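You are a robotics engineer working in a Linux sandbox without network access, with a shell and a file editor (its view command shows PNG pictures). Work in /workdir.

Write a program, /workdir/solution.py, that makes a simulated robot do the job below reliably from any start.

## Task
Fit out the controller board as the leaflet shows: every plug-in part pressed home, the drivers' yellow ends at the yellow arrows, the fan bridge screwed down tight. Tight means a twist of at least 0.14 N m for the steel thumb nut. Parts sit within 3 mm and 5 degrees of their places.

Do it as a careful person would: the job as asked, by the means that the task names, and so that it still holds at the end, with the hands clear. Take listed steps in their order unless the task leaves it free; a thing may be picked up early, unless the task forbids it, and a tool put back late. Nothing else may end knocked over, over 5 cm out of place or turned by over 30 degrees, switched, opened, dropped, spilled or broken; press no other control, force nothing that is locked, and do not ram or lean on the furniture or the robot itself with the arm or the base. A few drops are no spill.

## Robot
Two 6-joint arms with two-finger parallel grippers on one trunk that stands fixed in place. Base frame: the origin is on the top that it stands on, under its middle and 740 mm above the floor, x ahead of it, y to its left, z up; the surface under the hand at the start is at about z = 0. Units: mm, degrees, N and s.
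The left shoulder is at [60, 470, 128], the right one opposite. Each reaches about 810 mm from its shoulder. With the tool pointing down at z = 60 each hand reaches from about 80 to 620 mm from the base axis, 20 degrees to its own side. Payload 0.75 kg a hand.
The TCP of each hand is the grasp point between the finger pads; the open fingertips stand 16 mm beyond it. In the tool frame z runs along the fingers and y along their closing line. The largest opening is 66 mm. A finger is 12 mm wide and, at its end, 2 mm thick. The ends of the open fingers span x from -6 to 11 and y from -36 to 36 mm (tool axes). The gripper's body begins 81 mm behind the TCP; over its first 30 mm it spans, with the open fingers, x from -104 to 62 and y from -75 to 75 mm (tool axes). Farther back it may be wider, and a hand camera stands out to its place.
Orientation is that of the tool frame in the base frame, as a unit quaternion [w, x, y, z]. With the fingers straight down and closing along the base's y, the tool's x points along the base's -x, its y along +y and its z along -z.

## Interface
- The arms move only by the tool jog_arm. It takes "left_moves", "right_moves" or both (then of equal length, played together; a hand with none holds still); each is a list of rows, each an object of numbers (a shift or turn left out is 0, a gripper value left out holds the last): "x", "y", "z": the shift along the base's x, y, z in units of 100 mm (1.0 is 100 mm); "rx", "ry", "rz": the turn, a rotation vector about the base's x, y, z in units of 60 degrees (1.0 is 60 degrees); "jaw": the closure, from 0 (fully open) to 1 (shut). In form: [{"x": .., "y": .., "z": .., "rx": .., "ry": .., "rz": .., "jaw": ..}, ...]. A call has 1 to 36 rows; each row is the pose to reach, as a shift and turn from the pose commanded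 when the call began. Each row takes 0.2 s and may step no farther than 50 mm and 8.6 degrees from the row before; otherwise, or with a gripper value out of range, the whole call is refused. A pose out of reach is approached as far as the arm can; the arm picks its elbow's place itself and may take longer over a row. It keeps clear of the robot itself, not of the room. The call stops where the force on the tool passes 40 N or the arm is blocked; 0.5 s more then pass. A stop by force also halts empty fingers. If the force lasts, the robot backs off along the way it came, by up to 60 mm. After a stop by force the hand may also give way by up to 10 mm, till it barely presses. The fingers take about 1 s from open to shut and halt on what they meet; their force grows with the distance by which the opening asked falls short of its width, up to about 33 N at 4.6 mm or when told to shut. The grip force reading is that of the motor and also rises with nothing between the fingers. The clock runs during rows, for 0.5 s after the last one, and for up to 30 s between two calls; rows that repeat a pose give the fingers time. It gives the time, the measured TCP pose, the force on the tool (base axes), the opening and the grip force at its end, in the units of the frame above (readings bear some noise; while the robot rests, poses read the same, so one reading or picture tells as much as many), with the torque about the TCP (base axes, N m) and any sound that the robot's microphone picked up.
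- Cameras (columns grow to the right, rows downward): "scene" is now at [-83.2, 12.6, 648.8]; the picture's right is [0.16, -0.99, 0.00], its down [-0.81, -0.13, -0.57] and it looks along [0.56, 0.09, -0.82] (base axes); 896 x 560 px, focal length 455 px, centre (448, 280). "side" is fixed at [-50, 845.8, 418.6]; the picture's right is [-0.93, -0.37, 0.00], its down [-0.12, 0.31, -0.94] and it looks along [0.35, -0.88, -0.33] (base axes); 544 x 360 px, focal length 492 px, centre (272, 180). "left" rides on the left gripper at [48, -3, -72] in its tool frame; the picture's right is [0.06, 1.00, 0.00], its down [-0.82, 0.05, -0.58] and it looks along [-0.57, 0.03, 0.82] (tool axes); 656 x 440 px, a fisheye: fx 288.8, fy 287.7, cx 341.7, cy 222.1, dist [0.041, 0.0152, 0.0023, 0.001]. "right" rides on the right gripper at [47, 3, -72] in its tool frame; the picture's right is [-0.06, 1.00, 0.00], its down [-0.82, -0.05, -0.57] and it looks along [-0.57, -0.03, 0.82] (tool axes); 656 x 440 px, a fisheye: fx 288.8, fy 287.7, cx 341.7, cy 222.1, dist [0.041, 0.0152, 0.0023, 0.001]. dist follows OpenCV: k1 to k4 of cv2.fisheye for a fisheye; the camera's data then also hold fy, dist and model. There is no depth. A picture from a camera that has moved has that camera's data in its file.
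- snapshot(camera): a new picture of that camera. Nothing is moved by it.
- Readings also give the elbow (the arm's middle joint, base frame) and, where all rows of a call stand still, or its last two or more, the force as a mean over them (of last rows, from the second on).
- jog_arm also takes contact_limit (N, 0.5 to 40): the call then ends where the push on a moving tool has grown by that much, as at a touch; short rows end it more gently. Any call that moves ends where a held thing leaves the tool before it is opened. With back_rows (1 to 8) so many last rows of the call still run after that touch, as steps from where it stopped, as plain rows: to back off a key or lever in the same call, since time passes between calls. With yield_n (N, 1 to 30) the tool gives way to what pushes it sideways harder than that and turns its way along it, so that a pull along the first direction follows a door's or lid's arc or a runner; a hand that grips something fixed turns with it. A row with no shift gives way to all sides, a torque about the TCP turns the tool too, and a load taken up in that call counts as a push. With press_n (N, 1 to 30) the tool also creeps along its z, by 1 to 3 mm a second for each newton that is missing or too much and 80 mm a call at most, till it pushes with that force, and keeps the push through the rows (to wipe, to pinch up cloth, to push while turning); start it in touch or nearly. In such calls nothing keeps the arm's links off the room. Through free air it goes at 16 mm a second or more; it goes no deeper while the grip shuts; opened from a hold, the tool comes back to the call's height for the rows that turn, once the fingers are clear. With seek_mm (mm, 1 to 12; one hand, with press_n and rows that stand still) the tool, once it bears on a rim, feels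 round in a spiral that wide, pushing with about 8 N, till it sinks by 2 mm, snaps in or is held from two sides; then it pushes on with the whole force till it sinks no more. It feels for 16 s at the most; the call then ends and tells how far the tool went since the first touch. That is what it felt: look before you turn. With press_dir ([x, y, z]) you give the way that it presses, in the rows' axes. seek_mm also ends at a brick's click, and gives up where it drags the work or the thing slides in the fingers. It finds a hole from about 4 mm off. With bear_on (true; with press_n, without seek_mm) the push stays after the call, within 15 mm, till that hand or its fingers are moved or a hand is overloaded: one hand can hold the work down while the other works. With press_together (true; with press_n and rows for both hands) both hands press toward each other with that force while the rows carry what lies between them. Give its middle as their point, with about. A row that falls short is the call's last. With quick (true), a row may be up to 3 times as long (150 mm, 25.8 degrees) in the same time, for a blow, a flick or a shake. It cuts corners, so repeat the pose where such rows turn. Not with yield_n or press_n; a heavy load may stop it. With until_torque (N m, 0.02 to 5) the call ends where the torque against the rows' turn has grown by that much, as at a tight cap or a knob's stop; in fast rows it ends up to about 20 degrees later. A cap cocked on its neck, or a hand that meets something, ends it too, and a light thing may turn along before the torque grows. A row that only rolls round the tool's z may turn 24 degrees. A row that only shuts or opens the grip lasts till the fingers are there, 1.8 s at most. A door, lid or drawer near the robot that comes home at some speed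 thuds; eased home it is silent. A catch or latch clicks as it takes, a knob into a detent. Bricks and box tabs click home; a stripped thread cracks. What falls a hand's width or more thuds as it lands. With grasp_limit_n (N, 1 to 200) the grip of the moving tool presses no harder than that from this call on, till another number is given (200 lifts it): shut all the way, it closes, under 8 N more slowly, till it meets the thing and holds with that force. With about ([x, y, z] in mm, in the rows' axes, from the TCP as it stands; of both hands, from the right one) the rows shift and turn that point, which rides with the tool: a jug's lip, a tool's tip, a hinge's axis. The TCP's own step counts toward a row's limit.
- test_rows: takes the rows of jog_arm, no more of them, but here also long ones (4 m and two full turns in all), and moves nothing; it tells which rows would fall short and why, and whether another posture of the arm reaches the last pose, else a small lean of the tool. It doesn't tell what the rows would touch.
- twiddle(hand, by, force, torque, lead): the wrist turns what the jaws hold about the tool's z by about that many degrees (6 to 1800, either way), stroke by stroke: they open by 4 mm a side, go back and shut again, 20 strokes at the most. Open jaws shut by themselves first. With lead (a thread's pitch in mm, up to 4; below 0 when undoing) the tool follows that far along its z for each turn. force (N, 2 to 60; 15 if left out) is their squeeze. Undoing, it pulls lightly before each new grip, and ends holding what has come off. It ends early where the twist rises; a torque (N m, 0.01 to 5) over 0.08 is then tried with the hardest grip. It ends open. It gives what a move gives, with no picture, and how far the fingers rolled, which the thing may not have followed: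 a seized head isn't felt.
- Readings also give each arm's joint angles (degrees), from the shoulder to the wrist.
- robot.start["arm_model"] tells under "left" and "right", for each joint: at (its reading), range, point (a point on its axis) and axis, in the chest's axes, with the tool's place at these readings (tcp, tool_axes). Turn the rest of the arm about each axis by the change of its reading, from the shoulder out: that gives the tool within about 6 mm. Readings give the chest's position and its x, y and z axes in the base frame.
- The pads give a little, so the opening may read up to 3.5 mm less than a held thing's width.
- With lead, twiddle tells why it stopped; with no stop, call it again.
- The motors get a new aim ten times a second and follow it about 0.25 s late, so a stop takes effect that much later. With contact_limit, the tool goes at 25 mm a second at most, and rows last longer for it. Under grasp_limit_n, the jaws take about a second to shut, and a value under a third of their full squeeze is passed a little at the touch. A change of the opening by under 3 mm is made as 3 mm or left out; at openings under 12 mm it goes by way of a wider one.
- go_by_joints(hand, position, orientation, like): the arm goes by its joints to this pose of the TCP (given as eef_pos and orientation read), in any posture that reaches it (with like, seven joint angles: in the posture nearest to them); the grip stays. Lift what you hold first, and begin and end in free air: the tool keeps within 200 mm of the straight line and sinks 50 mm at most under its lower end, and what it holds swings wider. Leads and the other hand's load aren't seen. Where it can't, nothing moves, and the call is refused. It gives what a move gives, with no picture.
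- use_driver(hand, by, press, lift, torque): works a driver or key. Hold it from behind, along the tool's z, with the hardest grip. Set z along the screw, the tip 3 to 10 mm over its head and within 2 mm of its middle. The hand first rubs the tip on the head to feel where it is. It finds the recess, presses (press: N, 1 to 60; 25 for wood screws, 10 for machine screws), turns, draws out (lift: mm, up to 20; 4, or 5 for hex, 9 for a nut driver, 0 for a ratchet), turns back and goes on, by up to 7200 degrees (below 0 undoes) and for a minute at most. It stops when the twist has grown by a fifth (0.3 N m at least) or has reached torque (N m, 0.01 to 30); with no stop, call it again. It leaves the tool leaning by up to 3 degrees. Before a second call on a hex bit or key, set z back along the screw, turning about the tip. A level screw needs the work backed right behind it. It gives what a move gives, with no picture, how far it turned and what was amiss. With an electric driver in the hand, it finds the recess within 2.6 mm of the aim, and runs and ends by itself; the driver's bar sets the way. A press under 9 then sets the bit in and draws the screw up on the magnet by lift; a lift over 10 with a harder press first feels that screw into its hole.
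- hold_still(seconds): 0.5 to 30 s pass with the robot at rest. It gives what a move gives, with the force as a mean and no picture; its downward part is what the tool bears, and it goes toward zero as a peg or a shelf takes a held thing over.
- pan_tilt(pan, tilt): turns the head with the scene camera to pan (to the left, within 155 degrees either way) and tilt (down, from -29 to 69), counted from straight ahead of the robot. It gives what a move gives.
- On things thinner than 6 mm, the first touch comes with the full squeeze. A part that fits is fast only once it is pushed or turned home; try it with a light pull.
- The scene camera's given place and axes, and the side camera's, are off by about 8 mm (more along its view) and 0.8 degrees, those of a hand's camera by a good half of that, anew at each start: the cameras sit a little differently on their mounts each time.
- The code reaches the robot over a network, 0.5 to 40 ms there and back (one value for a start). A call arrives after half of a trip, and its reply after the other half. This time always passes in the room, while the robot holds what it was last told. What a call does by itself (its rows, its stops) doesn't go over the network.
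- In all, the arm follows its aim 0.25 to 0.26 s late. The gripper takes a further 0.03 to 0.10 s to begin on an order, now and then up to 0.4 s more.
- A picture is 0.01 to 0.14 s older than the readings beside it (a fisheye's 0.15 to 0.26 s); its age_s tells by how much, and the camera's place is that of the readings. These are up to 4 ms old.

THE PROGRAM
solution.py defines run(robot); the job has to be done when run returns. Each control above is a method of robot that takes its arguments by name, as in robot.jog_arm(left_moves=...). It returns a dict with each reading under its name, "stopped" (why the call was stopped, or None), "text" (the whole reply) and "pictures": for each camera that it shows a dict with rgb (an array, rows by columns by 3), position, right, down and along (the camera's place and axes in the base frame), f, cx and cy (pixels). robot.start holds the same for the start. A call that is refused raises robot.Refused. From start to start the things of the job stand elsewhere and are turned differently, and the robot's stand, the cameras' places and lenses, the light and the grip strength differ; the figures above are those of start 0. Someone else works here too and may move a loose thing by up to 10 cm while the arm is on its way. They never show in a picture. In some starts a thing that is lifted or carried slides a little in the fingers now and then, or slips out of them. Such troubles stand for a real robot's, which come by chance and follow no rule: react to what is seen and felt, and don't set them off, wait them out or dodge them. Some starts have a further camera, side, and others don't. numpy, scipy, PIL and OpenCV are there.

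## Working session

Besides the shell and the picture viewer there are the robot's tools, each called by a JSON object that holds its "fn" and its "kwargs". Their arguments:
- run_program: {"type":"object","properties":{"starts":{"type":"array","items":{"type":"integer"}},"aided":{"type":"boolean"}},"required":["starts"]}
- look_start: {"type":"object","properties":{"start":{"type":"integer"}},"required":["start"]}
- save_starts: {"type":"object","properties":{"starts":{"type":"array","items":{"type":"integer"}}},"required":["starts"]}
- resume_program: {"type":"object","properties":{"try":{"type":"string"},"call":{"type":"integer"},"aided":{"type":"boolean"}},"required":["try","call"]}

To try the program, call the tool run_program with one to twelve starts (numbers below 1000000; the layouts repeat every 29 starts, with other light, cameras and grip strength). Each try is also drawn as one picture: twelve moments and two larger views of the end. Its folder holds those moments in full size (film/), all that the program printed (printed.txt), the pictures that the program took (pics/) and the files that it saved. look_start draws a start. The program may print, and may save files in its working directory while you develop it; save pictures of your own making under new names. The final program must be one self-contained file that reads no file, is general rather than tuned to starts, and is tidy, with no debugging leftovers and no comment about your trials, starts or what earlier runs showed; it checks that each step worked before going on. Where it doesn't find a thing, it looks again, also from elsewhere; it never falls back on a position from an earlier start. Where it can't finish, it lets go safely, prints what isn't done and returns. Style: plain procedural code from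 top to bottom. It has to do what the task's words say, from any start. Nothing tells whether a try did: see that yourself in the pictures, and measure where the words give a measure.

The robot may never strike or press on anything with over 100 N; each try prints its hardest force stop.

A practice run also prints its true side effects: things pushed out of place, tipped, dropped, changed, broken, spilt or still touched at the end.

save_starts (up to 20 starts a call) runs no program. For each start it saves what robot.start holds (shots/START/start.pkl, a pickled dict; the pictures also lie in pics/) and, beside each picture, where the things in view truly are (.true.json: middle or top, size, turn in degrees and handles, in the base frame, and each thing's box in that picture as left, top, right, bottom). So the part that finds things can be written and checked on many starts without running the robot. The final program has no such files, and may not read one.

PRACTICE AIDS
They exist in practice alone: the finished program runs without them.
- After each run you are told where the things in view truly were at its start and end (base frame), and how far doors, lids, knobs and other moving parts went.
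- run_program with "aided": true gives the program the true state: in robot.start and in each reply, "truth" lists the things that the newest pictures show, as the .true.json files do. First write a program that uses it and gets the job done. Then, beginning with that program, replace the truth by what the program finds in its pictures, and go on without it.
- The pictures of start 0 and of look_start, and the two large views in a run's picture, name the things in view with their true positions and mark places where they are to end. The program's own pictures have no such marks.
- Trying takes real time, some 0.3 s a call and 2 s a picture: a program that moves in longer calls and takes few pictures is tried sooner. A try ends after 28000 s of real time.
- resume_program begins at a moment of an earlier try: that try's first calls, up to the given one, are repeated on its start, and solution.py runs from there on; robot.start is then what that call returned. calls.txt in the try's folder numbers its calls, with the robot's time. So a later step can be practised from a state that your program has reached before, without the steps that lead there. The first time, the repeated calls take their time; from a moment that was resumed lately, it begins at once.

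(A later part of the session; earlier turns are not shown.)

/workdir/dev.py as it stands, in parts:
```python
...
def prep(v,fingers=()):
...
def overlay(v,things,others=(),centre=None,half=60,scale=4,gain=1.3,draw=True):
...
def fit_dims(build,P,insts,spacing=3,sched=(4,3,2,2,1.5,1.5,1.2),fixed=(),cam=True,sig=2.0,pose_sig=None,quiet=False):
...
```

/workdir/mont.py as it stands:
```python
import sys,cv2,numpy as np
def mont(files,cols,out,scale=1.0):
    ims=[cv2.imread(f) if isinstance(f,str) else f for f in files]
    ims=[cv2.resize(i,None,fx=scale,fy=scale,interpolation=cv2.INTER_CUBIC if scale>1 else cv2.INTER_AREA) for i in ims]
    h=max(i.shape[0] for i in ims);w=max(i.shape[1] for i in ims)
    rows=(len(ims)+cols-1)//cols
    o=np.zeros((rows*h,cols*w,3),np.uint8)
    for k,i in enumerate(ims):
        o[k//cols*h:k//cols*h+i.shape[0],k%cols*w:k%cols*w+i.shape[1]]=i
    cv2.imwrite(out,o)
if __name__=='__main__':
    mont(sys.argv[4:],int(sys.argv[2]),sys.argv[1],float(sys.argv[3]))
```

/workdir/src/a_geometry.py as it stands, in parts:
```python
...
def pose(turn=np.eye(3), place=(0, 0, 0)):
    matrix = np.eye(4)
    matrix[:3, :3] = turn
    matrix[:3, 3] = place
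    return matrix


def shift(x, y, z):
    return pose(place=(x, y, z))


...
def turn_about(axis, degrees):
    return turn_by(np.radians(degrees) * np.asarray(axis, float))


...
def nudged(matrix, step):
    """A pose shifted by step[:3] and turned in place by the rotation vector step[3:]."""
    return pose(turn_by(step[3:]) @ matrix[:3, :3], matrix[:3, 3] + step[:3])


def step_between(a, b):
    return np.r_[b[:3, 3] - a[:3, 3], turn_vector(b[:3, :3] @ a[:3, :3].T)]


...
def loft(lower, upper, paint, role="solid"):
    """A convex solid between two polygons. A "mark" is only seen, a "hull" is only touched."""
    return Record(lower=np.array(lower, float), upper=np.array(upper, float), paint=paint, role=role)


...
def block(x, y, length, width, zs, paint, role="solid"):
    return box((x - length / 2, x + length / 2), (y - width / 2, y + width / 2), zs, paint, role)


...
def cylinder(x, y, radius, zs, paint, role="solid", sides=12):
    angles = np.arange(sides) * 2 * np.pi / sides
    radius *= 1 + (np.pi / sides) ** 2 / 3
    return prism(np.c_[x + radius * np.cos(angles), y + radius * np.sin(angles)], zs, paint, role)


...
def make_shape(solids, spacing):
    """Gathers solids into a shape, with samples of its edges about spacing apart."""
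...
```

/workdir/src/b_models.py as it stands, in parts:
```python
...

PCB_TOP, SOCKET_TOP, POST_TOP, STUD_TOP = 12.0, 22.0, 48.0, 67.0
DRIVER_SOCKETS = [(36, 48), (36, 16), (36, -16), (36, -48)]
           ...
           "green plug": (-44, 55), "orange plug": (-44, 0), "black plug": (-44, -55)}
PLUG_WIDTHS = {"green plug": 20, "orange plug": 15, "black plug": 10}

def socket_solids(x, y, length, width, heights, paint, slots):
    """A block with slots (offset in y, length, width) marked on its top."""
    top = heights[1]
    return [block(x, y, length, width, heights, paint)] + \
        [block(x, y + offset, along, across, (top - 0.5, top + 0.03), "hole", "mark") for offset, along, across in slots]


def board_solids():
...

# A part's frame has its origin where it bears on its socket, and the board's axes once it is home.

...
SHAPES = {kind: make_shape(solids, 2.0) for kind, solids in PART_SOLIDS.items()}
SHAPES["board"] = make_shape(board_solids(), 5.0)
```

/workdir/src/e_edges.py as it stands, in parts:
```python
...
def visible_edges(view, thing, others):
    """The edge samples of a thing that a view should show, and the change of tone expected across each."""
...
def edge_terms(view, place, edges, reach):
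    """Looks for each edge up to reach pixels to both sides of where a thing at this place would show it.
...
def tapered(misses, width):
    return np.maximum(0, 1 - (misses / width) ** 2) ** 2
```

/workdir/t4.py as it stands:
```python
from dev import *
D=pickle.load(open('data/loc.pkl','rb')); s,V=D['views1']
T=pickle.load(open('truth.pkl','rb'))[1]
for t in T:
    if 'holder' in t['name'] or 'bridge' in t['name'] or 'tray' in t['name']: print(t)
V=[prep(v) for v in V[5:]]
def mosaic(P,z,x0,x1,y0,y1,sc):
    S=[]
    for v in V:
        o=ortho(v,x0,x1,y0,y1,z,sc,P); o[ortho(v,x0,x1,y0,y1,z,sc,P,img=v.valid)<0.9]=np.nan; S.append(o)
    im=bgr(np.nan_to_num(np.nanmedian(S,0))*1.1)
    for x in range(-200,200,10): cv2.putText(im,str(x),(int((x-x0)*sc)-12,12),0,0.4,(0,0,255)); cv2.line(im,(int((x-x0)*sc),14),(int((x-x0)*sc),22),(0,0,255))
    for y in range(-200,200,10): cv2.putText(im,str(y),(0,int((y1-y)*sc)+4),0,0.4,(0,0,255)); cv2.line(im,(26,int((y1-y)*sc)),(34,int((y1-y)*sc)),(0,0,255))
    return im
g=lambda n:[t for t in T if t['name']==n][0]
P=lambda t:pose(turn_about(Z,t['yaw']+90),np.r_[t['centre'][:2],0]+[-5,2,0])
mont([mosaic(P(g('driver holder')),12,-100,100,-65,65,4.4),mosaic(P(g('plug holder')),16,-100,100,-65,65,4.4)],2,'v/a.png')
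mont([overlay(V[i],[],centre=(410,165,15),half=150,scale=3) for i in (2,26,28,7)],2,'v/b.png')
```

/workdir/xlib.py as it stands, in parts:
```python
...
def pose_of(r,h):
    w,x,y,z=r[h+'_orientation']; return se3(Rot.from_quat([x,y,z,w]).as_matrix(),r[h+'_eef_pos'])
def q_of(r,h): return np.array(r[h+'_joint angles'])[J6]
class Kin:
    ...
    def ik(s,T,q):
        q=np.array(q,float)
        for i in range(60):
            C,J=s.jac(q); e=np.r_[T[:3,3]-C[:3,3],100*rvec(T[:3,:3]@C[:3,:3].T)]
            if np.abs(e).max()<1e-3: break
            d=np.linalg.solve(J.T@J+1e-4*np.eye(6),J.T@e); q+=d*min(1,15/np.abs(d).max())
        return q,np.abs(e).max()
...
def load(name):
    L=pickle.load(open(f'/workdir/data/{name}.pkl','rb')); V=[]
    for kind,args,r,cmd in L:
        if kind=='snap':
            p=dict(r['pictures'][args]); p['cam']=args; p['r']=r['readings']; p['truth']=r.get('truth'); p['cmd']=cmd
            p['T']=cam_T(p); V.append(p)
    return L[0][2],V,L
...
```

View /workdir/v/a.png

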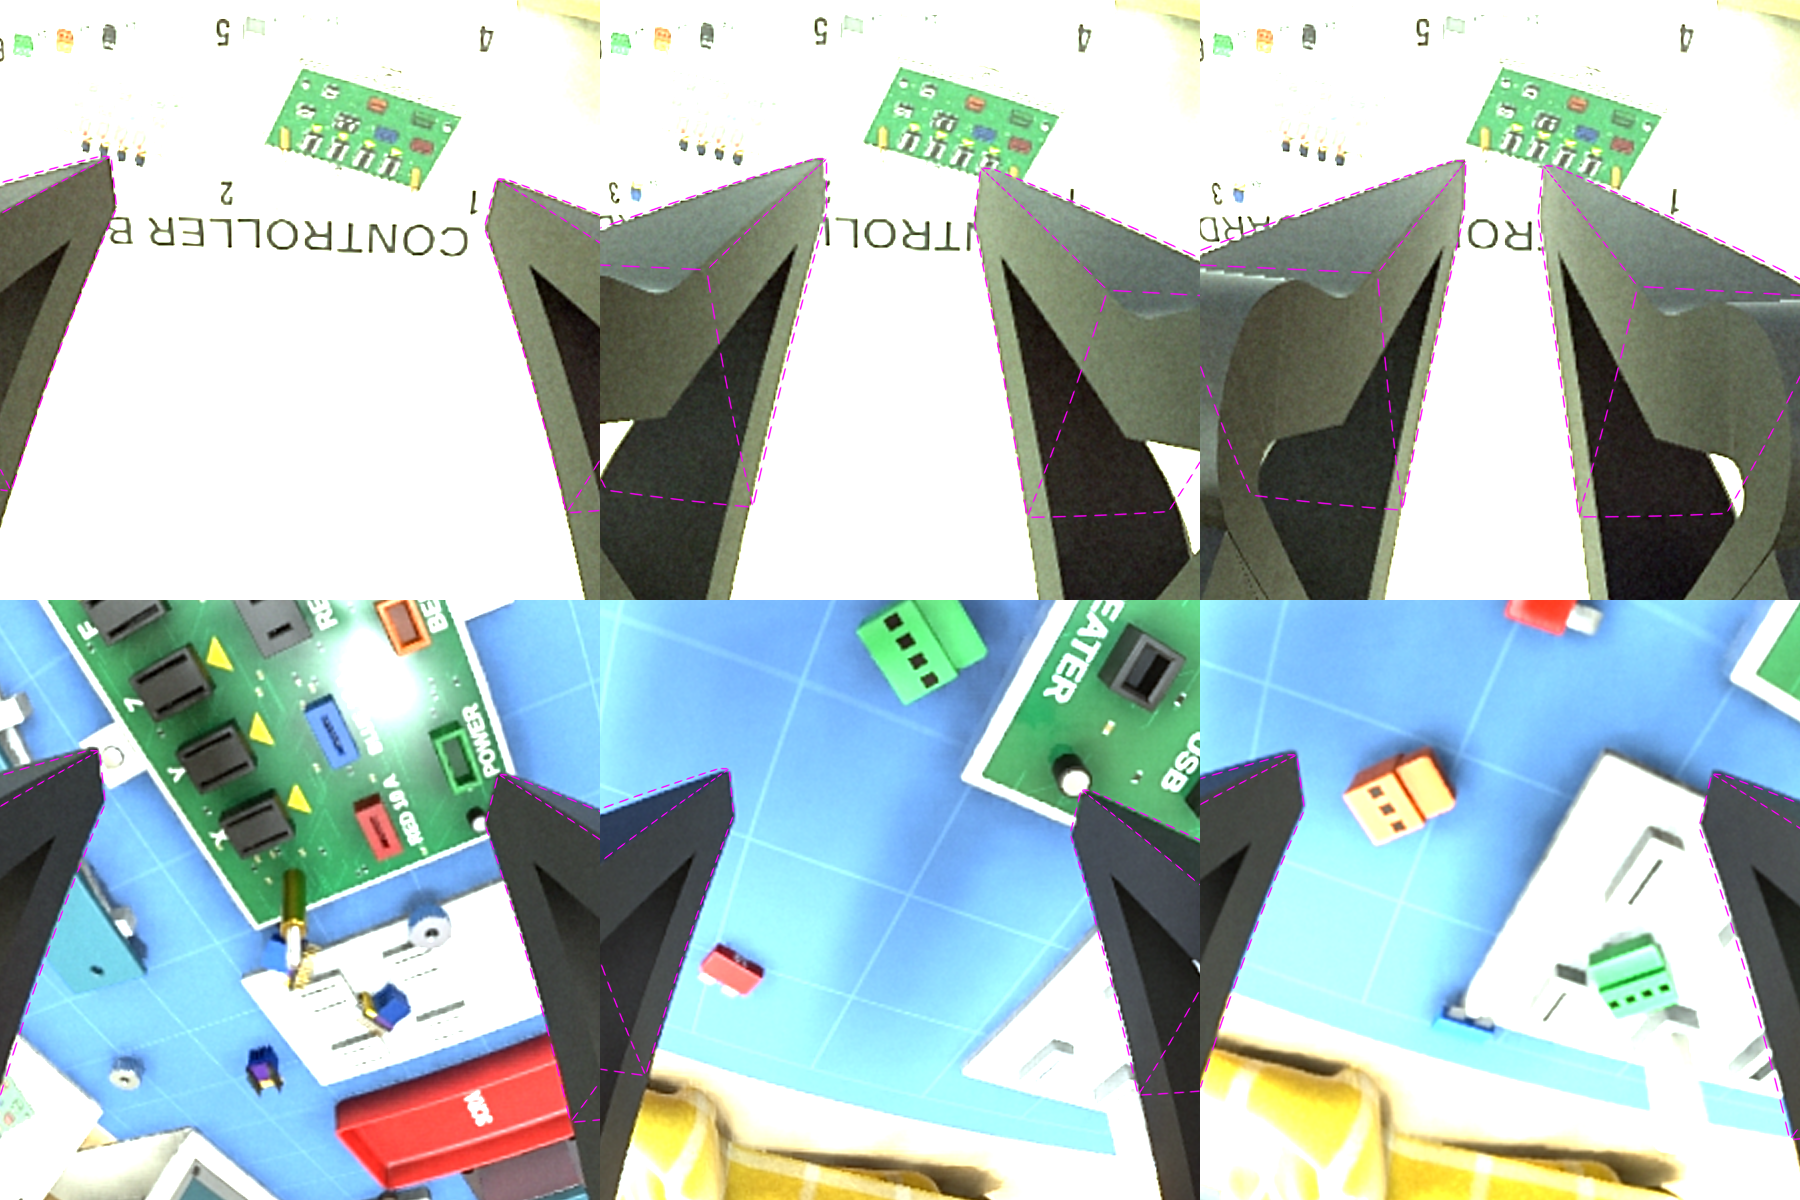

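View /workdir/v/b.png

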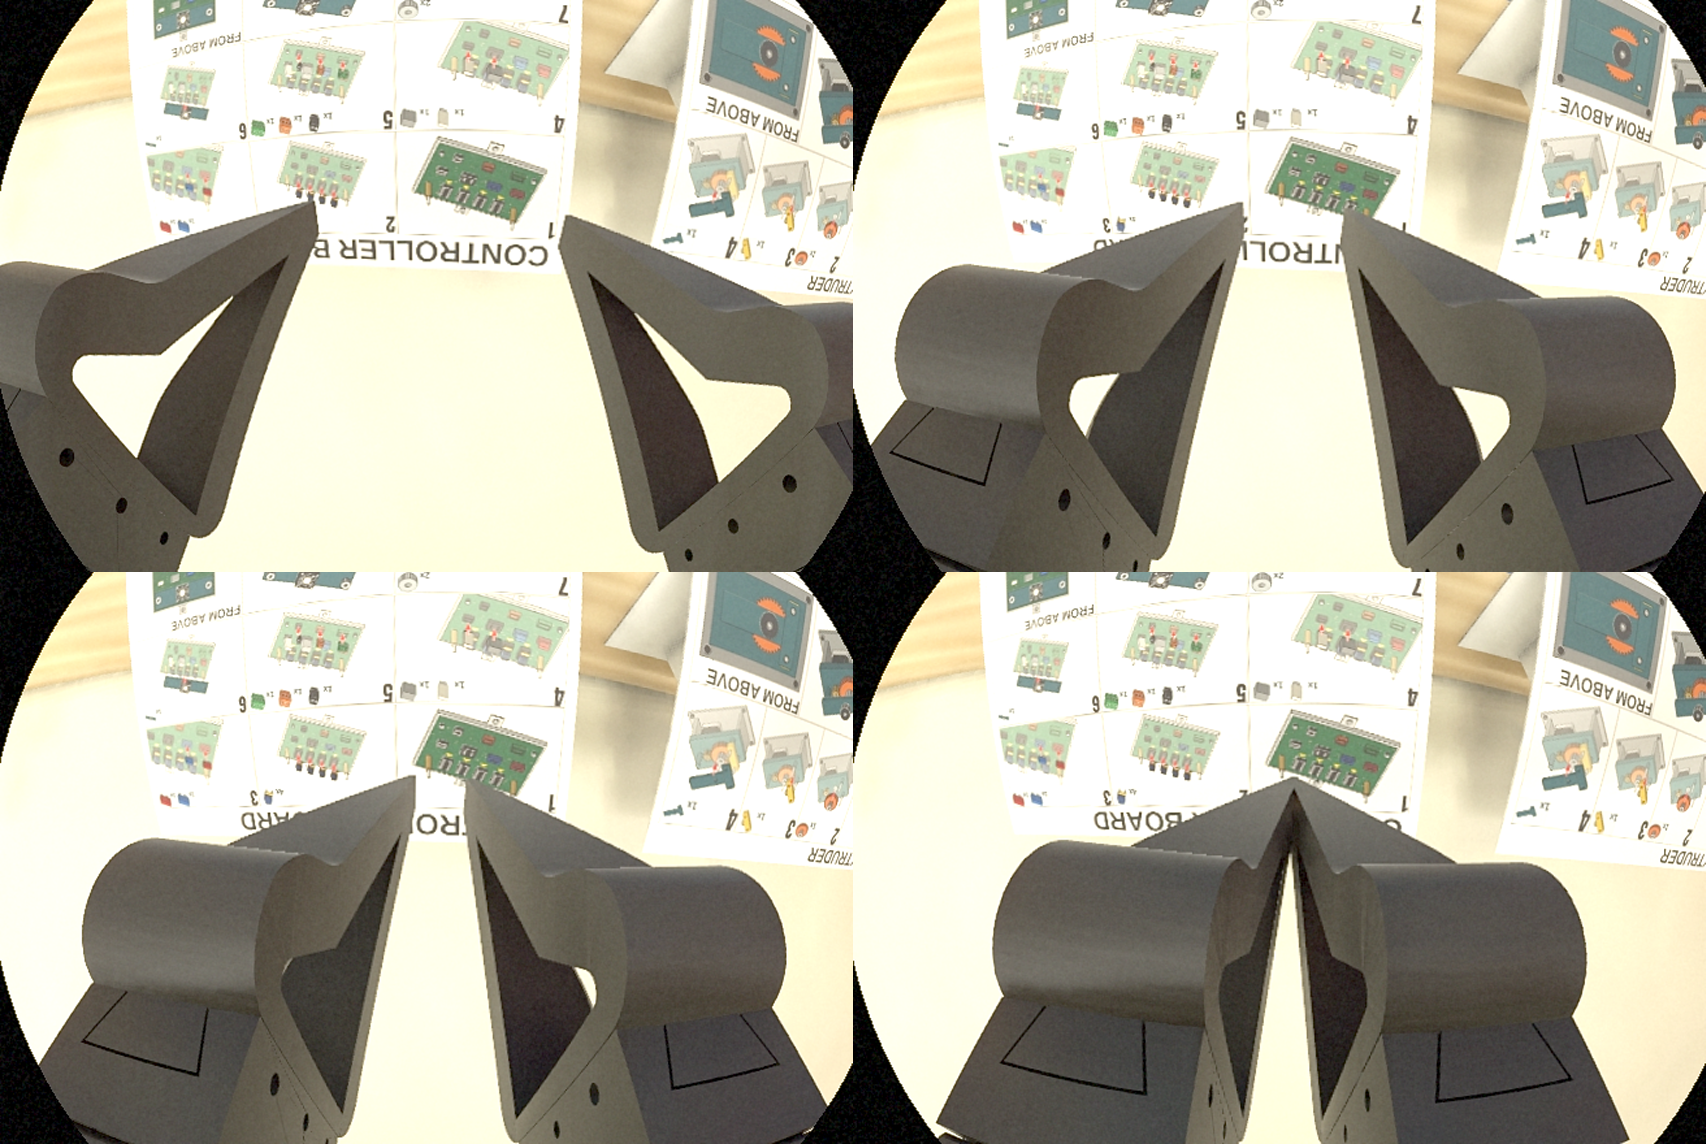

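```bash
cd /workdir; rm -f v/a.png v/b.png; python - <<'E'
import pickle
T=pickle.load(open('/workdir/truth.pkl','rb'))
for s in range(29):
    print(s,[(t['name'][:6],[int(c) for c in t['centre']],t['yaw'],t['tilt']) for t in T[s] if 'holder' in t['name'] or 'bridge' in t['name'] or 'tray' in t['name'] or 'stick' in t['name']])
print({t['name'] for s in T for t in T[s]})
E
sed -i "s/P(g('plug holder'))/shift(285,-8,0)/" t4.py; python t4.py 2>&1 | grep -i error
```

```text
0 [('fan br', [429, 150, 23], -89.0, 0), ('memory', [349, -62, 28], -74.0, 0), ('driver', [290, 348, 6], -90.0, 0), ('red sc', [295, 472, 12], -90.0, 0)]
1 [('fan br', [422, 173, 23], 85.0, 0), ('memory', [268, -34, 28], -90.0, 0), ('red sc', [295, 472, 12], -90.0, 0), ('driver', [290, 348, 6], -90.0, 0)]
2 [('fan br', [421, 161, 23], -90.0, 0), ('memory', [208, -58, 28], -77.0, 0), ('driver', [240, 345, 6], -91.0, 0)]
3 [('fan br', [443, 157, 23], -82.0, 0), ('memory', [169, -55, 28], -74.0, 0), ('driver', [290, 348, 6], -90.0, 0), ('red sc', [295, 472, 12], -90.0, 0)]
4 [('fan br', [399, 69, 19], 99.0, 5), ('memory', [268, -34, 28], -90.0, 0)]
5 [('fan br', [460, 165, 23], -99.0, 0), ('memory', [343, -25, 28], -94.0, 0), ('driver', [229, 346, 6], -85.0, 0)]
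6 [('fan br', [397, 148, 22], -110.0, 1), ('memory', [268, -34, 28], -90.0, 0), ('plug h', [290, -8, 8], -90.0, 0)]
7 [('fan br', [446, 249, 23], -96.0, 0), ('memory', [268, -34, 28], -90.0, 0), ('driver', [301, 353, 6], -87.0, 0), ('red sc', [295, 472, 12], -90.0, 0)]
8 [('fan br', [404, 206, 22], 90.0, 17), ('memory', [268, -34, 28], -90.0, 0), ('driver', [284, 339, 6], -99.0, 0)]
9 [('fan br', [462, 158, 23], -85.0, 0), ('memory', [275, -25, 28], -96.0, 0), ('driver', [290, 348, 6], -90.0, 0), ('red sc', [295, 472, 12], -90.0, 0)]
10 [('fan br', [381, 166, 14], -89.0, 10), ('memory', [268, -34, 28], -90.0, 0)]
11 [('fan br', [423, 192, 23], -92.0, 0), ('memory', [194, -69, 28], -96.0, 0), ('red sc', [295, 472, 12], -90.0, 0)]
12 [('fan br', [402, 143, 23], 118.0, 0), ('memory', [268, -34, 28], -90.0, 0), ('red sc', [295, 472, 12], -90.0, 0), ('driver', [296, 344, 6], -91.0, 0)]
13 [('fan br', [444, 195, 23], -92.0, 0), ('memory', [268, -34, 28], -90.0, 0), ('red sc', [295, 472, 12], -90.0, 0)]
14 [('fan br', [395, 97, 21], 79.0, 15), ('memory', [268, -34, 28], -90.0, 0), ('plug h', [290, -8, 8], -90.0, 0)]
15 [('fan br', [374, 166, 22], 84.0, 7), ('memory', [298, -22, 28], -90.0, 0), ('driver', [290, 348, 6], -90.0, 0)]
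16 [('fan br', [393, 214, 22], -68.0, 1), ('memory', [234, -18, 28], -95.0, 0), ('driver', [298, 352, 6], -88.0, 0)]
17 [('fan br', [442, 135, 23], -87.0, 0), ('memory', [204, -37, 28], -99.0, 0)]
18 [('fan br', [467, 187, 23], -90.0, 0), ('memory', [268, -34, 28], -90.0, 0)]
19 [('fan br', [418, 165, 23], -90.0, 0), ('memory', [268, -34, 28], -90.0, 0), ('driver', [306, 343, 6], -83.0, 0), ('red sc', [295, 472, 12], -90.0, 0)]
20 [('fan br', [425, 170, 23], -90.0, 0), ('memory', [257, -41, 28], -88.0, 0), ('driver', [290, 348, 6], -90.0, 0), ('red sc', [295, 472, 12], -90.0, 0)]
21 [('fan br', [458, 210, 23], -76.0, 0), ('memory', [282, -20, 28], -93.0, 0), ('driver', [290, 348, 6], -90.0, 0), ('red sc', [295, 472, 12], -90.0, 0)]
22 [('fan br', [397, 173, 23], -89.0, 0), ('memory', [284, -41, 28], -88.0, 0), ('driver', [290, 348, 6], -90.0, 0), ('red sc', [295, 472, 12], -90.0, 0)]
23 [('fan br', [396, 148, 23], -91.0, 0), ('memory', [299, -64, 28], -81.0, 0), ('driver', [292, 332, 6], -83.0, 0)]
24 [('fan br', [417, 103, 19], -89.0, 5), ('memory', [264, -40, 28], -90.0, 0), ('driver', [290, 348, 6], -90.0, 0), ('red sc', [295, 472, 12], -90.0, 0)]
25 [('fan br', [407, 154, 23], -88.0, 0), ('memory', [249, -60, 28], -80.0, 0), ('driver', [290, 348, 6], -90.0, 0)]
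26 [('fan br', [454, 146, 23], -100.0, 0), ('memory', [268, -34, 28], -90.0, 0)]
27 [('fan br', [414, 156, 23], -84.0, 0), ('memory', [259, -80, 28], -89.0, 0), ('driver', [290, 348, 6], -90.0, 0)]
28 [('fan br', [443, 149, 23], -86.0, 0), ('memory', [268, -34, 28], -90.0, 0), ('driver', [292, 335, 6], -87.0, 0), ('red sc', [295, 472, 12], -90.0, 0)]
{'driver holder', 'extruder cover', 'yellow towel', 'blue fuse', 'red scrap tray', 'plug holder', 'grey relay', 'green terminal plug', 'steel thumb nut', 'fan bridge', 'stepper driver', 'memory stick', 'black thumb nut', 'black terminal plug', 'red fuse', 'orange terminal plug', 'motor pinion'}
```

View /workdir/v/a.png

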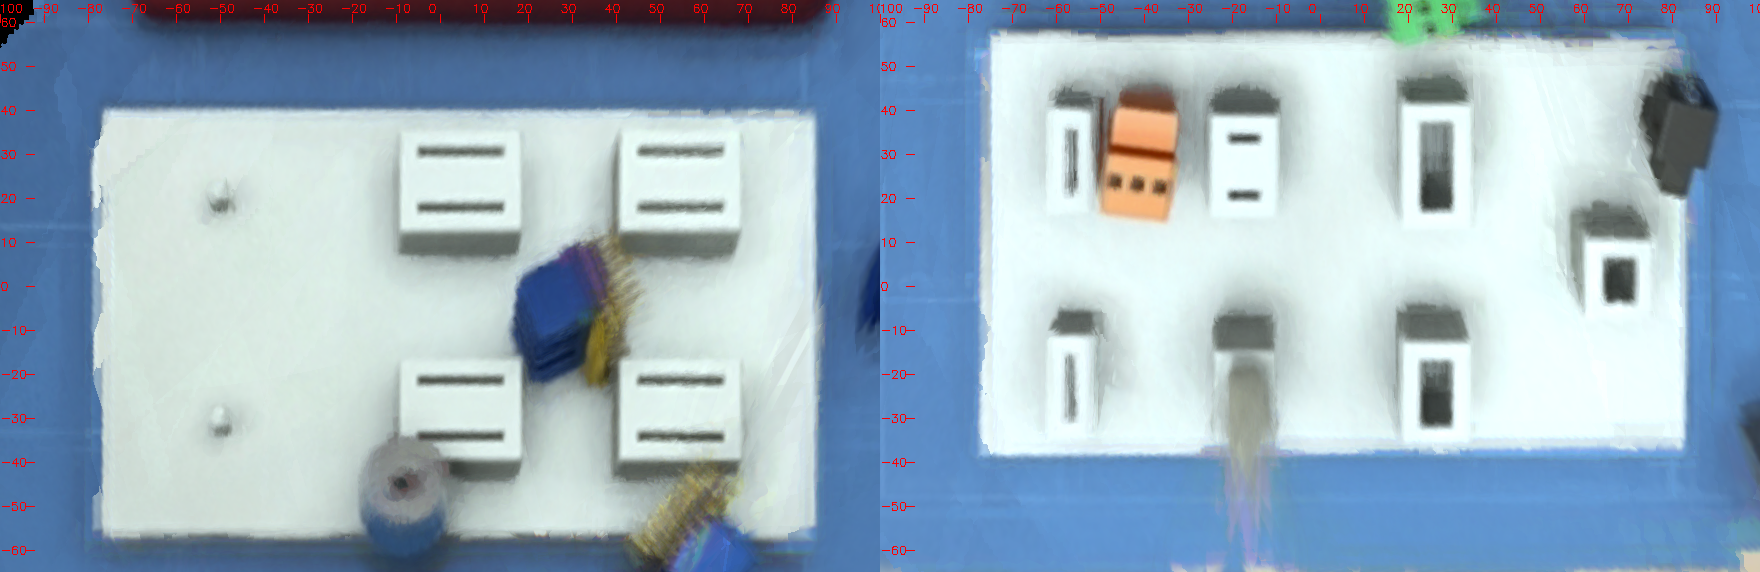

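View /workdir/v/b.png

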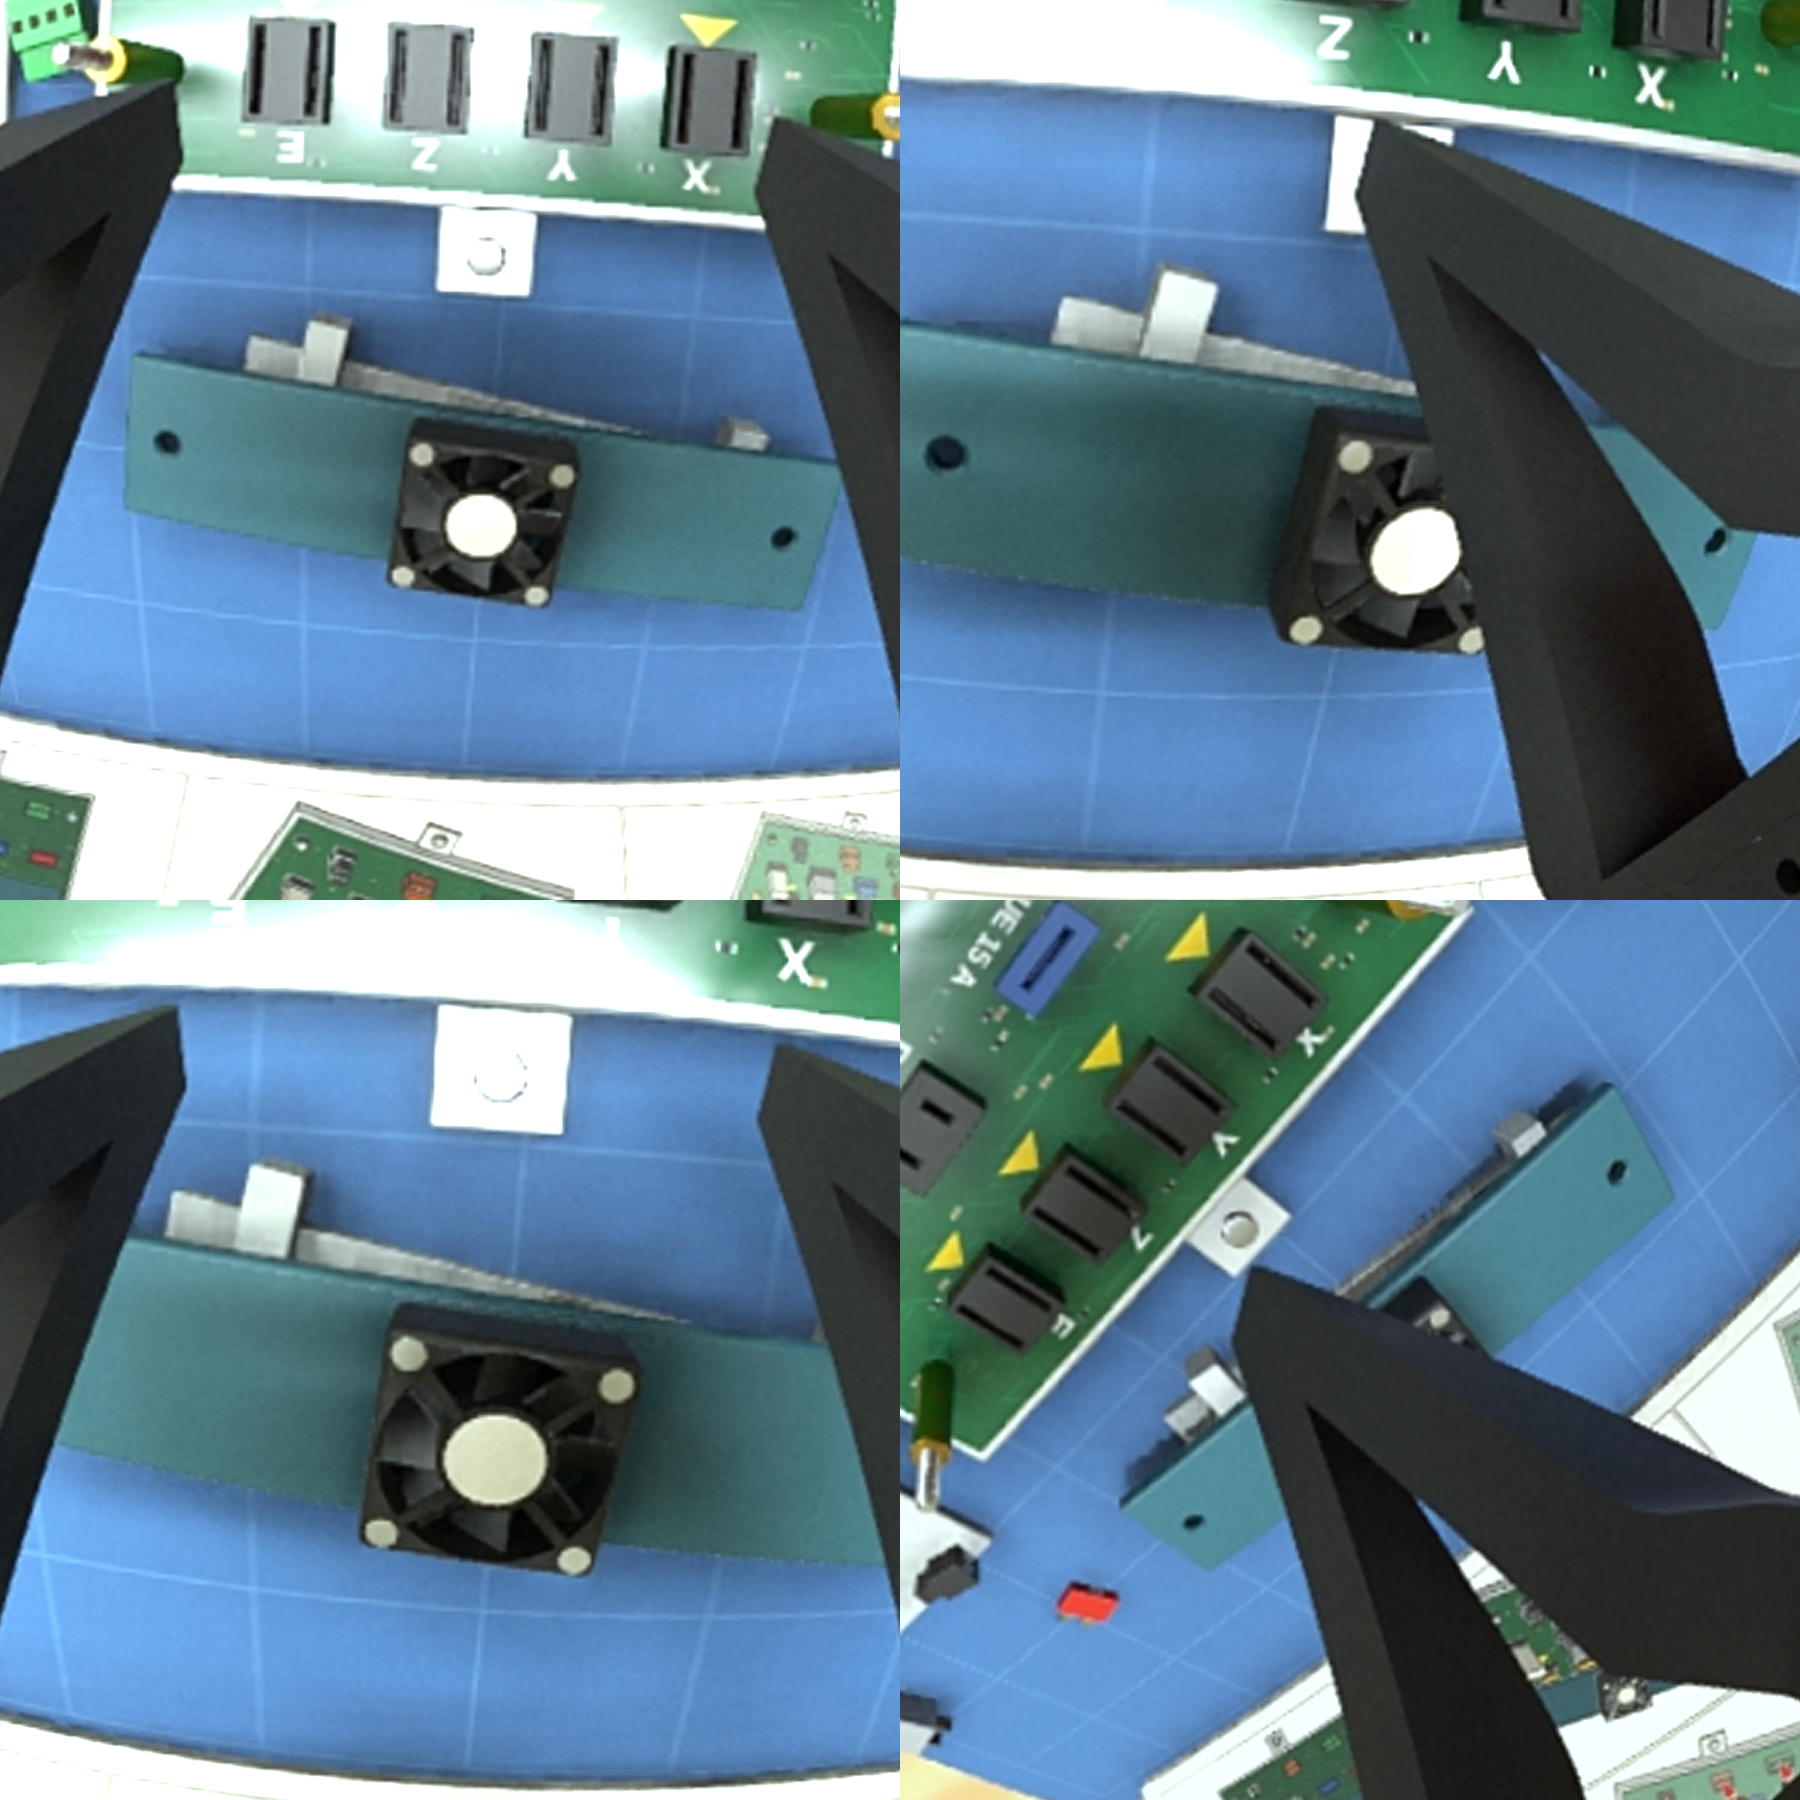

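```bash
cd /workdir; rm -f v/a.png v/b.png; cat > t5.py <<'E'
from dev import *
D=pickle.load(open('data/loc.pkl','rb')); s,V=D['views1']
V=[prep(v) for v in V[5:]]
board=Record(shape=SHAPES['board'],pose=shift(284.76,169.76,0))
for v in V:  # polish with the board
    v.pose0=v.pose.copy()
    for k in range(3):
        e=visible_edges(v,board,[]); m,w,J=edge_terms(v,board.pose,e,1.5); w=w*tapered(m,1.6)/.25
        C=-np.c_[J[:,:3],J[:,3:]+np.cross(board.pose[:3,3]-v.pose[:3,3],J[:,:3])]
        v.pose=nudged(v.pose,np.linalg.solve(C.T@(C*w[:,None])+v.H,C.T@(w*m)+v.H@step_between(v.pose,v.pose0)))
flat=[5,5,.01,1e-4,1e-4,.05]; sched=(5,4,3,3,2,2,1.5,1.5)
def dh(p):
    S=[block(0,0,p.l,p.w,(0,p.z),'holder')]
    for y in(p.y,-p.y):
        for x in(p.x0,p.x1): S+=socket_solids(x,y,p.bl,p.bw,(p.z,p.top),'holder',[(6.35,20,2.3),(-6.35,20,2.3)])
        S.append(cylinder(p.px,y,p.pr,(p.z,p.pz),'holder'))
    return S
A=Record(pose=shift(284.8,347.8,0),views=V,others=[board],sig=flat)
fit_dims(dh,dict(l=170,w=100,z=6,y=26,x0=5,x1=55,bl=28,bw=22,top=12,px=-50,pr=2,pz=11),[A],cam=False,sched=sched); print(A.pose[:3,3])
def ph(p):
    S=[block(0,0,p.l,p.w,(0,p.z),'holder')]; h=(p.z,p.top)
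    for y in(p.y,-p.y): S+=socket_solids(p.x0,y,p.fl,p.fw,h,'holder',[(0,2.2,16)])
    S+=socket_solids(p.x1,p.y,p.rl,p.rw,h,'holder',[(6.5,7.8,2.3),(-6.5,7.8,2.3)])
    S+=socket_solids(p.x1,-p.y,p.ul,p.uw,h,'holder',[(0,6,13.6)])
    for x,y,w in((p.x2,p.y,20),(p.x2,-p.y,15),(p.x3,p.y3,10)): S+=socket_solids(x,y,p.nl,w+p.nw,h,'holder',[(0,7.9,w+.7)])
    return S
B=Record(pose=shift(284.8,-8,0),views=V,others=[board],sig=flat)
fit_dims(ph,dict(l=170,w=100,z=6,top=16,y=26,x0=-57,fl=10,fw=24,x1=-17,rl=15,rw=23,ul=14,uw=21,x2=26,x3=68,y3=0,nl=15,nw=7),[B],cam=False,sched=sched); print(B.pose[:3,3])
def br(p):
    S=[block(0,0,p.w,p.l,(0,p.z),'teal'),block(0,0,p.f,p.f,(p.z,p.top),'black'),cylinder(0,0,p.hr,(p.top-.5,p.top+.03),'steel','mark')]
    S+=[cylinder(0,y,p.r,(-.03,p.z+.03),'hole','mark') for y in(p.y,-p.y)]
    S+=[cylinder(x,y,p.sr,(p.top-.5,p.top+.03),'steel','mark',8) for x in(p.s,-p.s) for y in(p.s,-p.s)]
    return S
C=Record(pose=pose(turn_about(Z,-5),(417,175,12)),views=V,others=[board],sig=[5,5,.05,1e-4,1e-4,.05])
fit_dims(br,dict(w=44,l=184,z=4,f=40,top=20,hr=8,r=3,y=80,s=16,sr=2.5),[C],cam=False,sched=(8,6)+sched); print(C.pose[:3,3])
S=Record(pose=B.pose@shift(-17,-26,16),views=V,others=[B],sig=[2,2,.01,1e-4,1e-4,.05])
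fit_dims(lambda p:[block(0,0,p.t,p.w,(p.z0,p.z1),'cream')],dict(t=8,w=17,z0=.5,z1=33.5),[S],cam=False,sched=sched,fixed=['z0']); print(S.pose[:3,3]-B.pose[:3,3])
def po(p): return [so for x,y in POSTS for so in(cylinder(x,y,p.r,(12,p.z),'brass'),cylinder(x,y,p.sr,(p.z,p.sz),'steel'))]
Q=Record(pose=board.pose,views=V,others=[],sig=[.01,.01,.01,1e-4,1e-4,1e-4])
fit_dims(po,dict(r=4.8,z=46.5,sr=2.4,sz=67),[Q],cam=False,spacing=1.5,sched=(2,2,1.5,1.5))
mont([overlay(V[i],[A,B,C,S,Q],centre=c,half=75,scale=4) for i,c in ((18,(300,348,10)),(14,(285,-8,10)),(28,(417,175,20)),(6,(321,90,40)),(25,(321,250,40)),(15,(268,-30,30)))],3,'v/a.png')
E
time python t5.py
```

```text
n 9735 rms 0.33 within.7: 0.84
l=169.76, w=100.05, z=5.21, y=26.07, x0=-0.05, x1=49.93, bl=27.51, bw=22.62, top=11.81, px=-54.98, pr=2.03, pz=9.72(0.1)
[289.73 348.21   0.02]
n 10854 rms 0.33 within.7: 0.83
l=169.44, w=99.91, z=5.62, top=13.99, y=25.91, x0=-61.78, fl=9.71, fw=24.06(0.1), x1=-21.92, rl=15.18, rw=22.94, ul=13.60, uw=19.68(0.1), x2=22.07, x3=64.09, y3=-0.24, nl=15.35, nw=8.24
[289.76  -8.28   0.  ]
n 6248 rms 0.46 within.7: 0.66
w=44.08, l=183.28, z=6.55, f=38.66, top=21.43, hr=8.34, r=2.74, y=79.72, s=15.96, sr=2.66
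[420.62 172.91  11.52]
n 775 rms 0.45 within.7: 0.38
t=4.24(0.1), w=19.01(0.2), z1=31.18(0.2)
[-19.07 -27.99  16.  ]
n 2671 rms 0.40 within.7: 0.79
r=4.77, z=47.61, sr=2.30, sz=66.32
real	0m7.919s
user	0m7.411s
sys	0m0.466s
```

```bash
cd /workdir; python - <<'E'
p='/workdir/src/b_models.py'; s=open(p).read()
s=s.replace("SOCKET_TOP, POST_TOP, STUD_TOP = 12.0, 22.0, 48.0, 67.0","SOCKET_TOP, POST_TOP, STUD_TOP = 12.0, 22.0, 47.7, 66.5")
a=s.index('# A part\'s frame')
s=s[:a]+'''def driver_holder_solids():
    solids = [block(0, 0, 169.8, 100, (0, 5.6), "holder")]
    for y in (26, -26):
        for x in (0, 50):
            solids += socket_solids(x, y, 27.6, 22.6, (5.6, 11.9), "holder", [(6.35, 20, 2.3), (-6.35, 20, 2.3)])
        solids.append(cylinder(-55, y, 2, (5.6, 10), "holder"))
    return solids


def plug_holder_solids():
    heights = (5.6, 14)
    solids = [block(0, 0, 169.8, 100, (0, 5.6), "holder")]
    for y in (26, -26):
        solids += socket_solids(-62, y, 9.8, 24, heights, "holder", [(0, 2.2, 16)])
    solids += socket_solids(-22, 26, 15.4, 23, heights, "holder", [(6.5, 7.8, 2.3), (-6.5, 7.8, 2.3)])
    solids += socket_solids(*STICK_POCKET[:2], 13.6, 20.5, (5.6, STICK_POCKET[2]), "holder", [(0, 6, 13.6)])
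    for x, y, width in ((22, 26, 20), (22, -26, 15), (64, 0, 10)):
        solids += socket_solids(x, y, 15.5, width + 8.2, heights, "holder", [(0, 7.9, width + 0.7)])
    return solids


def bridge_solids():
    solids = [block(0, 0, 44, 183.6, (0, 6), "teal"), block(0, 0, 39.2, 39.2, (6, 21), "black"),
              cylinder(0, 0, 8.3, (20.5, 21.03), "steel", "mark")]
    solids += [cylinder(0, y, 2.9, (-0.03, 6.03), "hole", "mark") for y in (80, -80)]
    return solids + [cylinder(x, y, 2.6, (20.5, 21.03), "steel", "mark", 8) for x in (16, -16) for y in (16, -16)]


def finger_solids(side):
    """A finger in the tool's frame when the jaws are shut."""
    sections = [[(x, side * y, z) for x, y in ((x0, y0), (x1, y0), (x1, y1), (x0, y1))] for x0, x1, y0, y1, z in
                ((-1.7, 8.2, 0, 2, 16.3), (-19.3, 17.4, 5, 25.7, -32), (-26, 30, 6.5, 26, -42), (-26, 31, 8, 26, -81))]
    return [loft(near, far, "finger") for near, far in zip(sections, sections[1:])]


'''+s[a:]
s=s.replace('PLUG_WIDTHS = {','STICK_POCKET = (-22, -26, 16)\nPLUG_WIDTHS = {')
s=s.replace('SHAPES["board"] = make_shape(board_solids(), 5.0)\n','''SHAPES.update({"board": make_shape(board_solids(), 5.0), "driver holder": make_shape(driver_holder_solids(), 5.0),
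               "plug holder": make_shape(plug_holder_solids(), 5.0), "bridge": make_shape(bridge_solids(), 4.0)})
FINGERS = {side: make_shape(finger_solids(side), 3.0) for side in (1, -1)}
''')
open(p,'w').write(s)
E
cat > t3.py <<'E'
import xlib
from xlib import *
s,V,L=load('grip'); K=Kin(s,'left'); m=s['arm_model']['left']; print(m)
for kind,a,r,c in L[20:60]:
    if kind=='jog':
        q=q_of(r,'left'); qp,_=K.ik(pose_of(r,'left'),q); print(q,(qp-q),(qp/(360/4096))%1)
E
python t3.py | cut -c1-900 | head -16
```

```text
{'at': [21.33, -14.85, 0.01, 79.33, -0.08, 115.96, 21.24], 'range': [[-175.0, 175.0], [-104.0, 70.0], [0.0, 0.0], [2.0, 178.0], [-175.0, 175.0], [-105.0, 126.0], [-175.0, 175.0]], 'point': [[60.0, 470.0, -48.0], [60.0, 470.0, 0.0], [60.0, 470.0, 0.0], [42.0, 477.0, 305.3], [210.1, 411.4, 391.4], [294.2, 378.5, 434.5], [293.5, 379.0, 329.8]], 'axis': [[0.0, 0.0, -1.0], [0.3638, 0.9315, 0.0], [0.0, 0.0, 0.0], [0.3638, 0.9315, 0.0], [-0.8406, 0.3283, -0.4308], [0.3633, 0.9317, 0.0012], [0.0067, -0.0039, 1.0]], 'slides': [False, False, False, False, False, False, False], 'tcp': [292.9, 379.3, 234.8], 'tool_axes': [[-1.0, 0.0002, 0.0059], [0.0003, 1.0, 0.0039], [-0.0059, 0.0039, -1.0]]}
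[ 55.4  -6.4  97.5 -44.9  63.3  66.6] [ 0.06  0.06  0.01 -0.08  0.05  0.09] [0.03 0.81 0.5  0.23 0.76 0.81]
[ 65.6  -1.6 114.7  -0.6  66.5  66.2] [-0.07 -0.02 -0.02  0.06 -0.03 -0.16] [0.53 0.53 0.78 0.85 0.33 0.36]
[ 68.2   1.7 112.    2.3  64.1  68.3] [-0.02 -0.06  0.01 -0.04 -0.02  0.14] [0.7  0.68 0.42 0.73 0.14 0.72]
[ 65.5  -0.5 115.   -0.5  66.5  65.4] [-0.04  0.01  0.04  0.02  0.01 -0.02] [0.8  0.41 0.9  0.53 0.78 0.92]
[ 62.5  -3.  117.4  -3.   69.4  62.4] [ 0.07 -0.01  0.05 -0.08 -0.01  0.05] [0.94 0.7  0.33 0.97 0.48 0.53]
[ 65.7  -0.5 114.7  -0.6  66.7  65.6] [-0.03 -0.05 -0.05 -0.05  0.07  0.05] [0.13 0.75 0.43 0.59 0.67 1.  ]
[ 68.4   1.6 111.9   2.   64.3  68.7] [-0.05 -0.01 -0.04  0.08  0.04 -0.01] [0.63 0.06 0.76 0.72 0.07 0.59]
[ 65.4  -0.8 114.9  -0.8  66.9  65.5] [-0.01 -0.01  0.   -0.02 -0.07  0.06] [0.95 0.78 0.32 0.67 0.37 0.88]
[ 62.4  -3.  117.4  -3.3  69.3  62.5] [ 0.02  0.   -0.08  0.05 -0.01 -0.03] [0.17 0.9  0.86 0.07 0.35 0.78]
[ 65.4  -0.8 115.   -0.5  66.6  65.5] [ 0.01  0.02  0.03 -0.04  0.06 -0.03] [0.23 0.14 0.76 0.84 0.46 0.91]
[ 68.4   1.8 111.9   2.   64.1  68.6] [ 0.02 -0.04  0.04 -0.03 -0.05  0.09] [0.5  1.   0.65 0.42 0.75 0.59]
[ 65.3  -0.3 114.6  -0.6  66.6  65.7] [ 0.05  0.02 -0.09 -0.05  0.04  0.1 ] [0.59 0.86 0.81 0.57 0.16 0.69]
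[ 62.5  -2.9 117.1  -3.1  69.5  62.6] [-0.05 -0.    0.09  0.08 -0.06 -0.07] [0.54 1.   0.32 0.63 0.02 0.43]
[ 65.4  -0.7 114.5  -0.6  66.8  65.6] [ 0.05  0.06 -0.1  -0.06  0.05 -0.04] [0.73 0.69 0.65 0.45 0.58 0.92]
[ 68.5   1.4 112.1   1.9  64.   68.8] [-0.05  0.02 -0.02  0.04 -0.01  0.05] [0.75 0.15 0.21 0.07 0.11 0.33]
```

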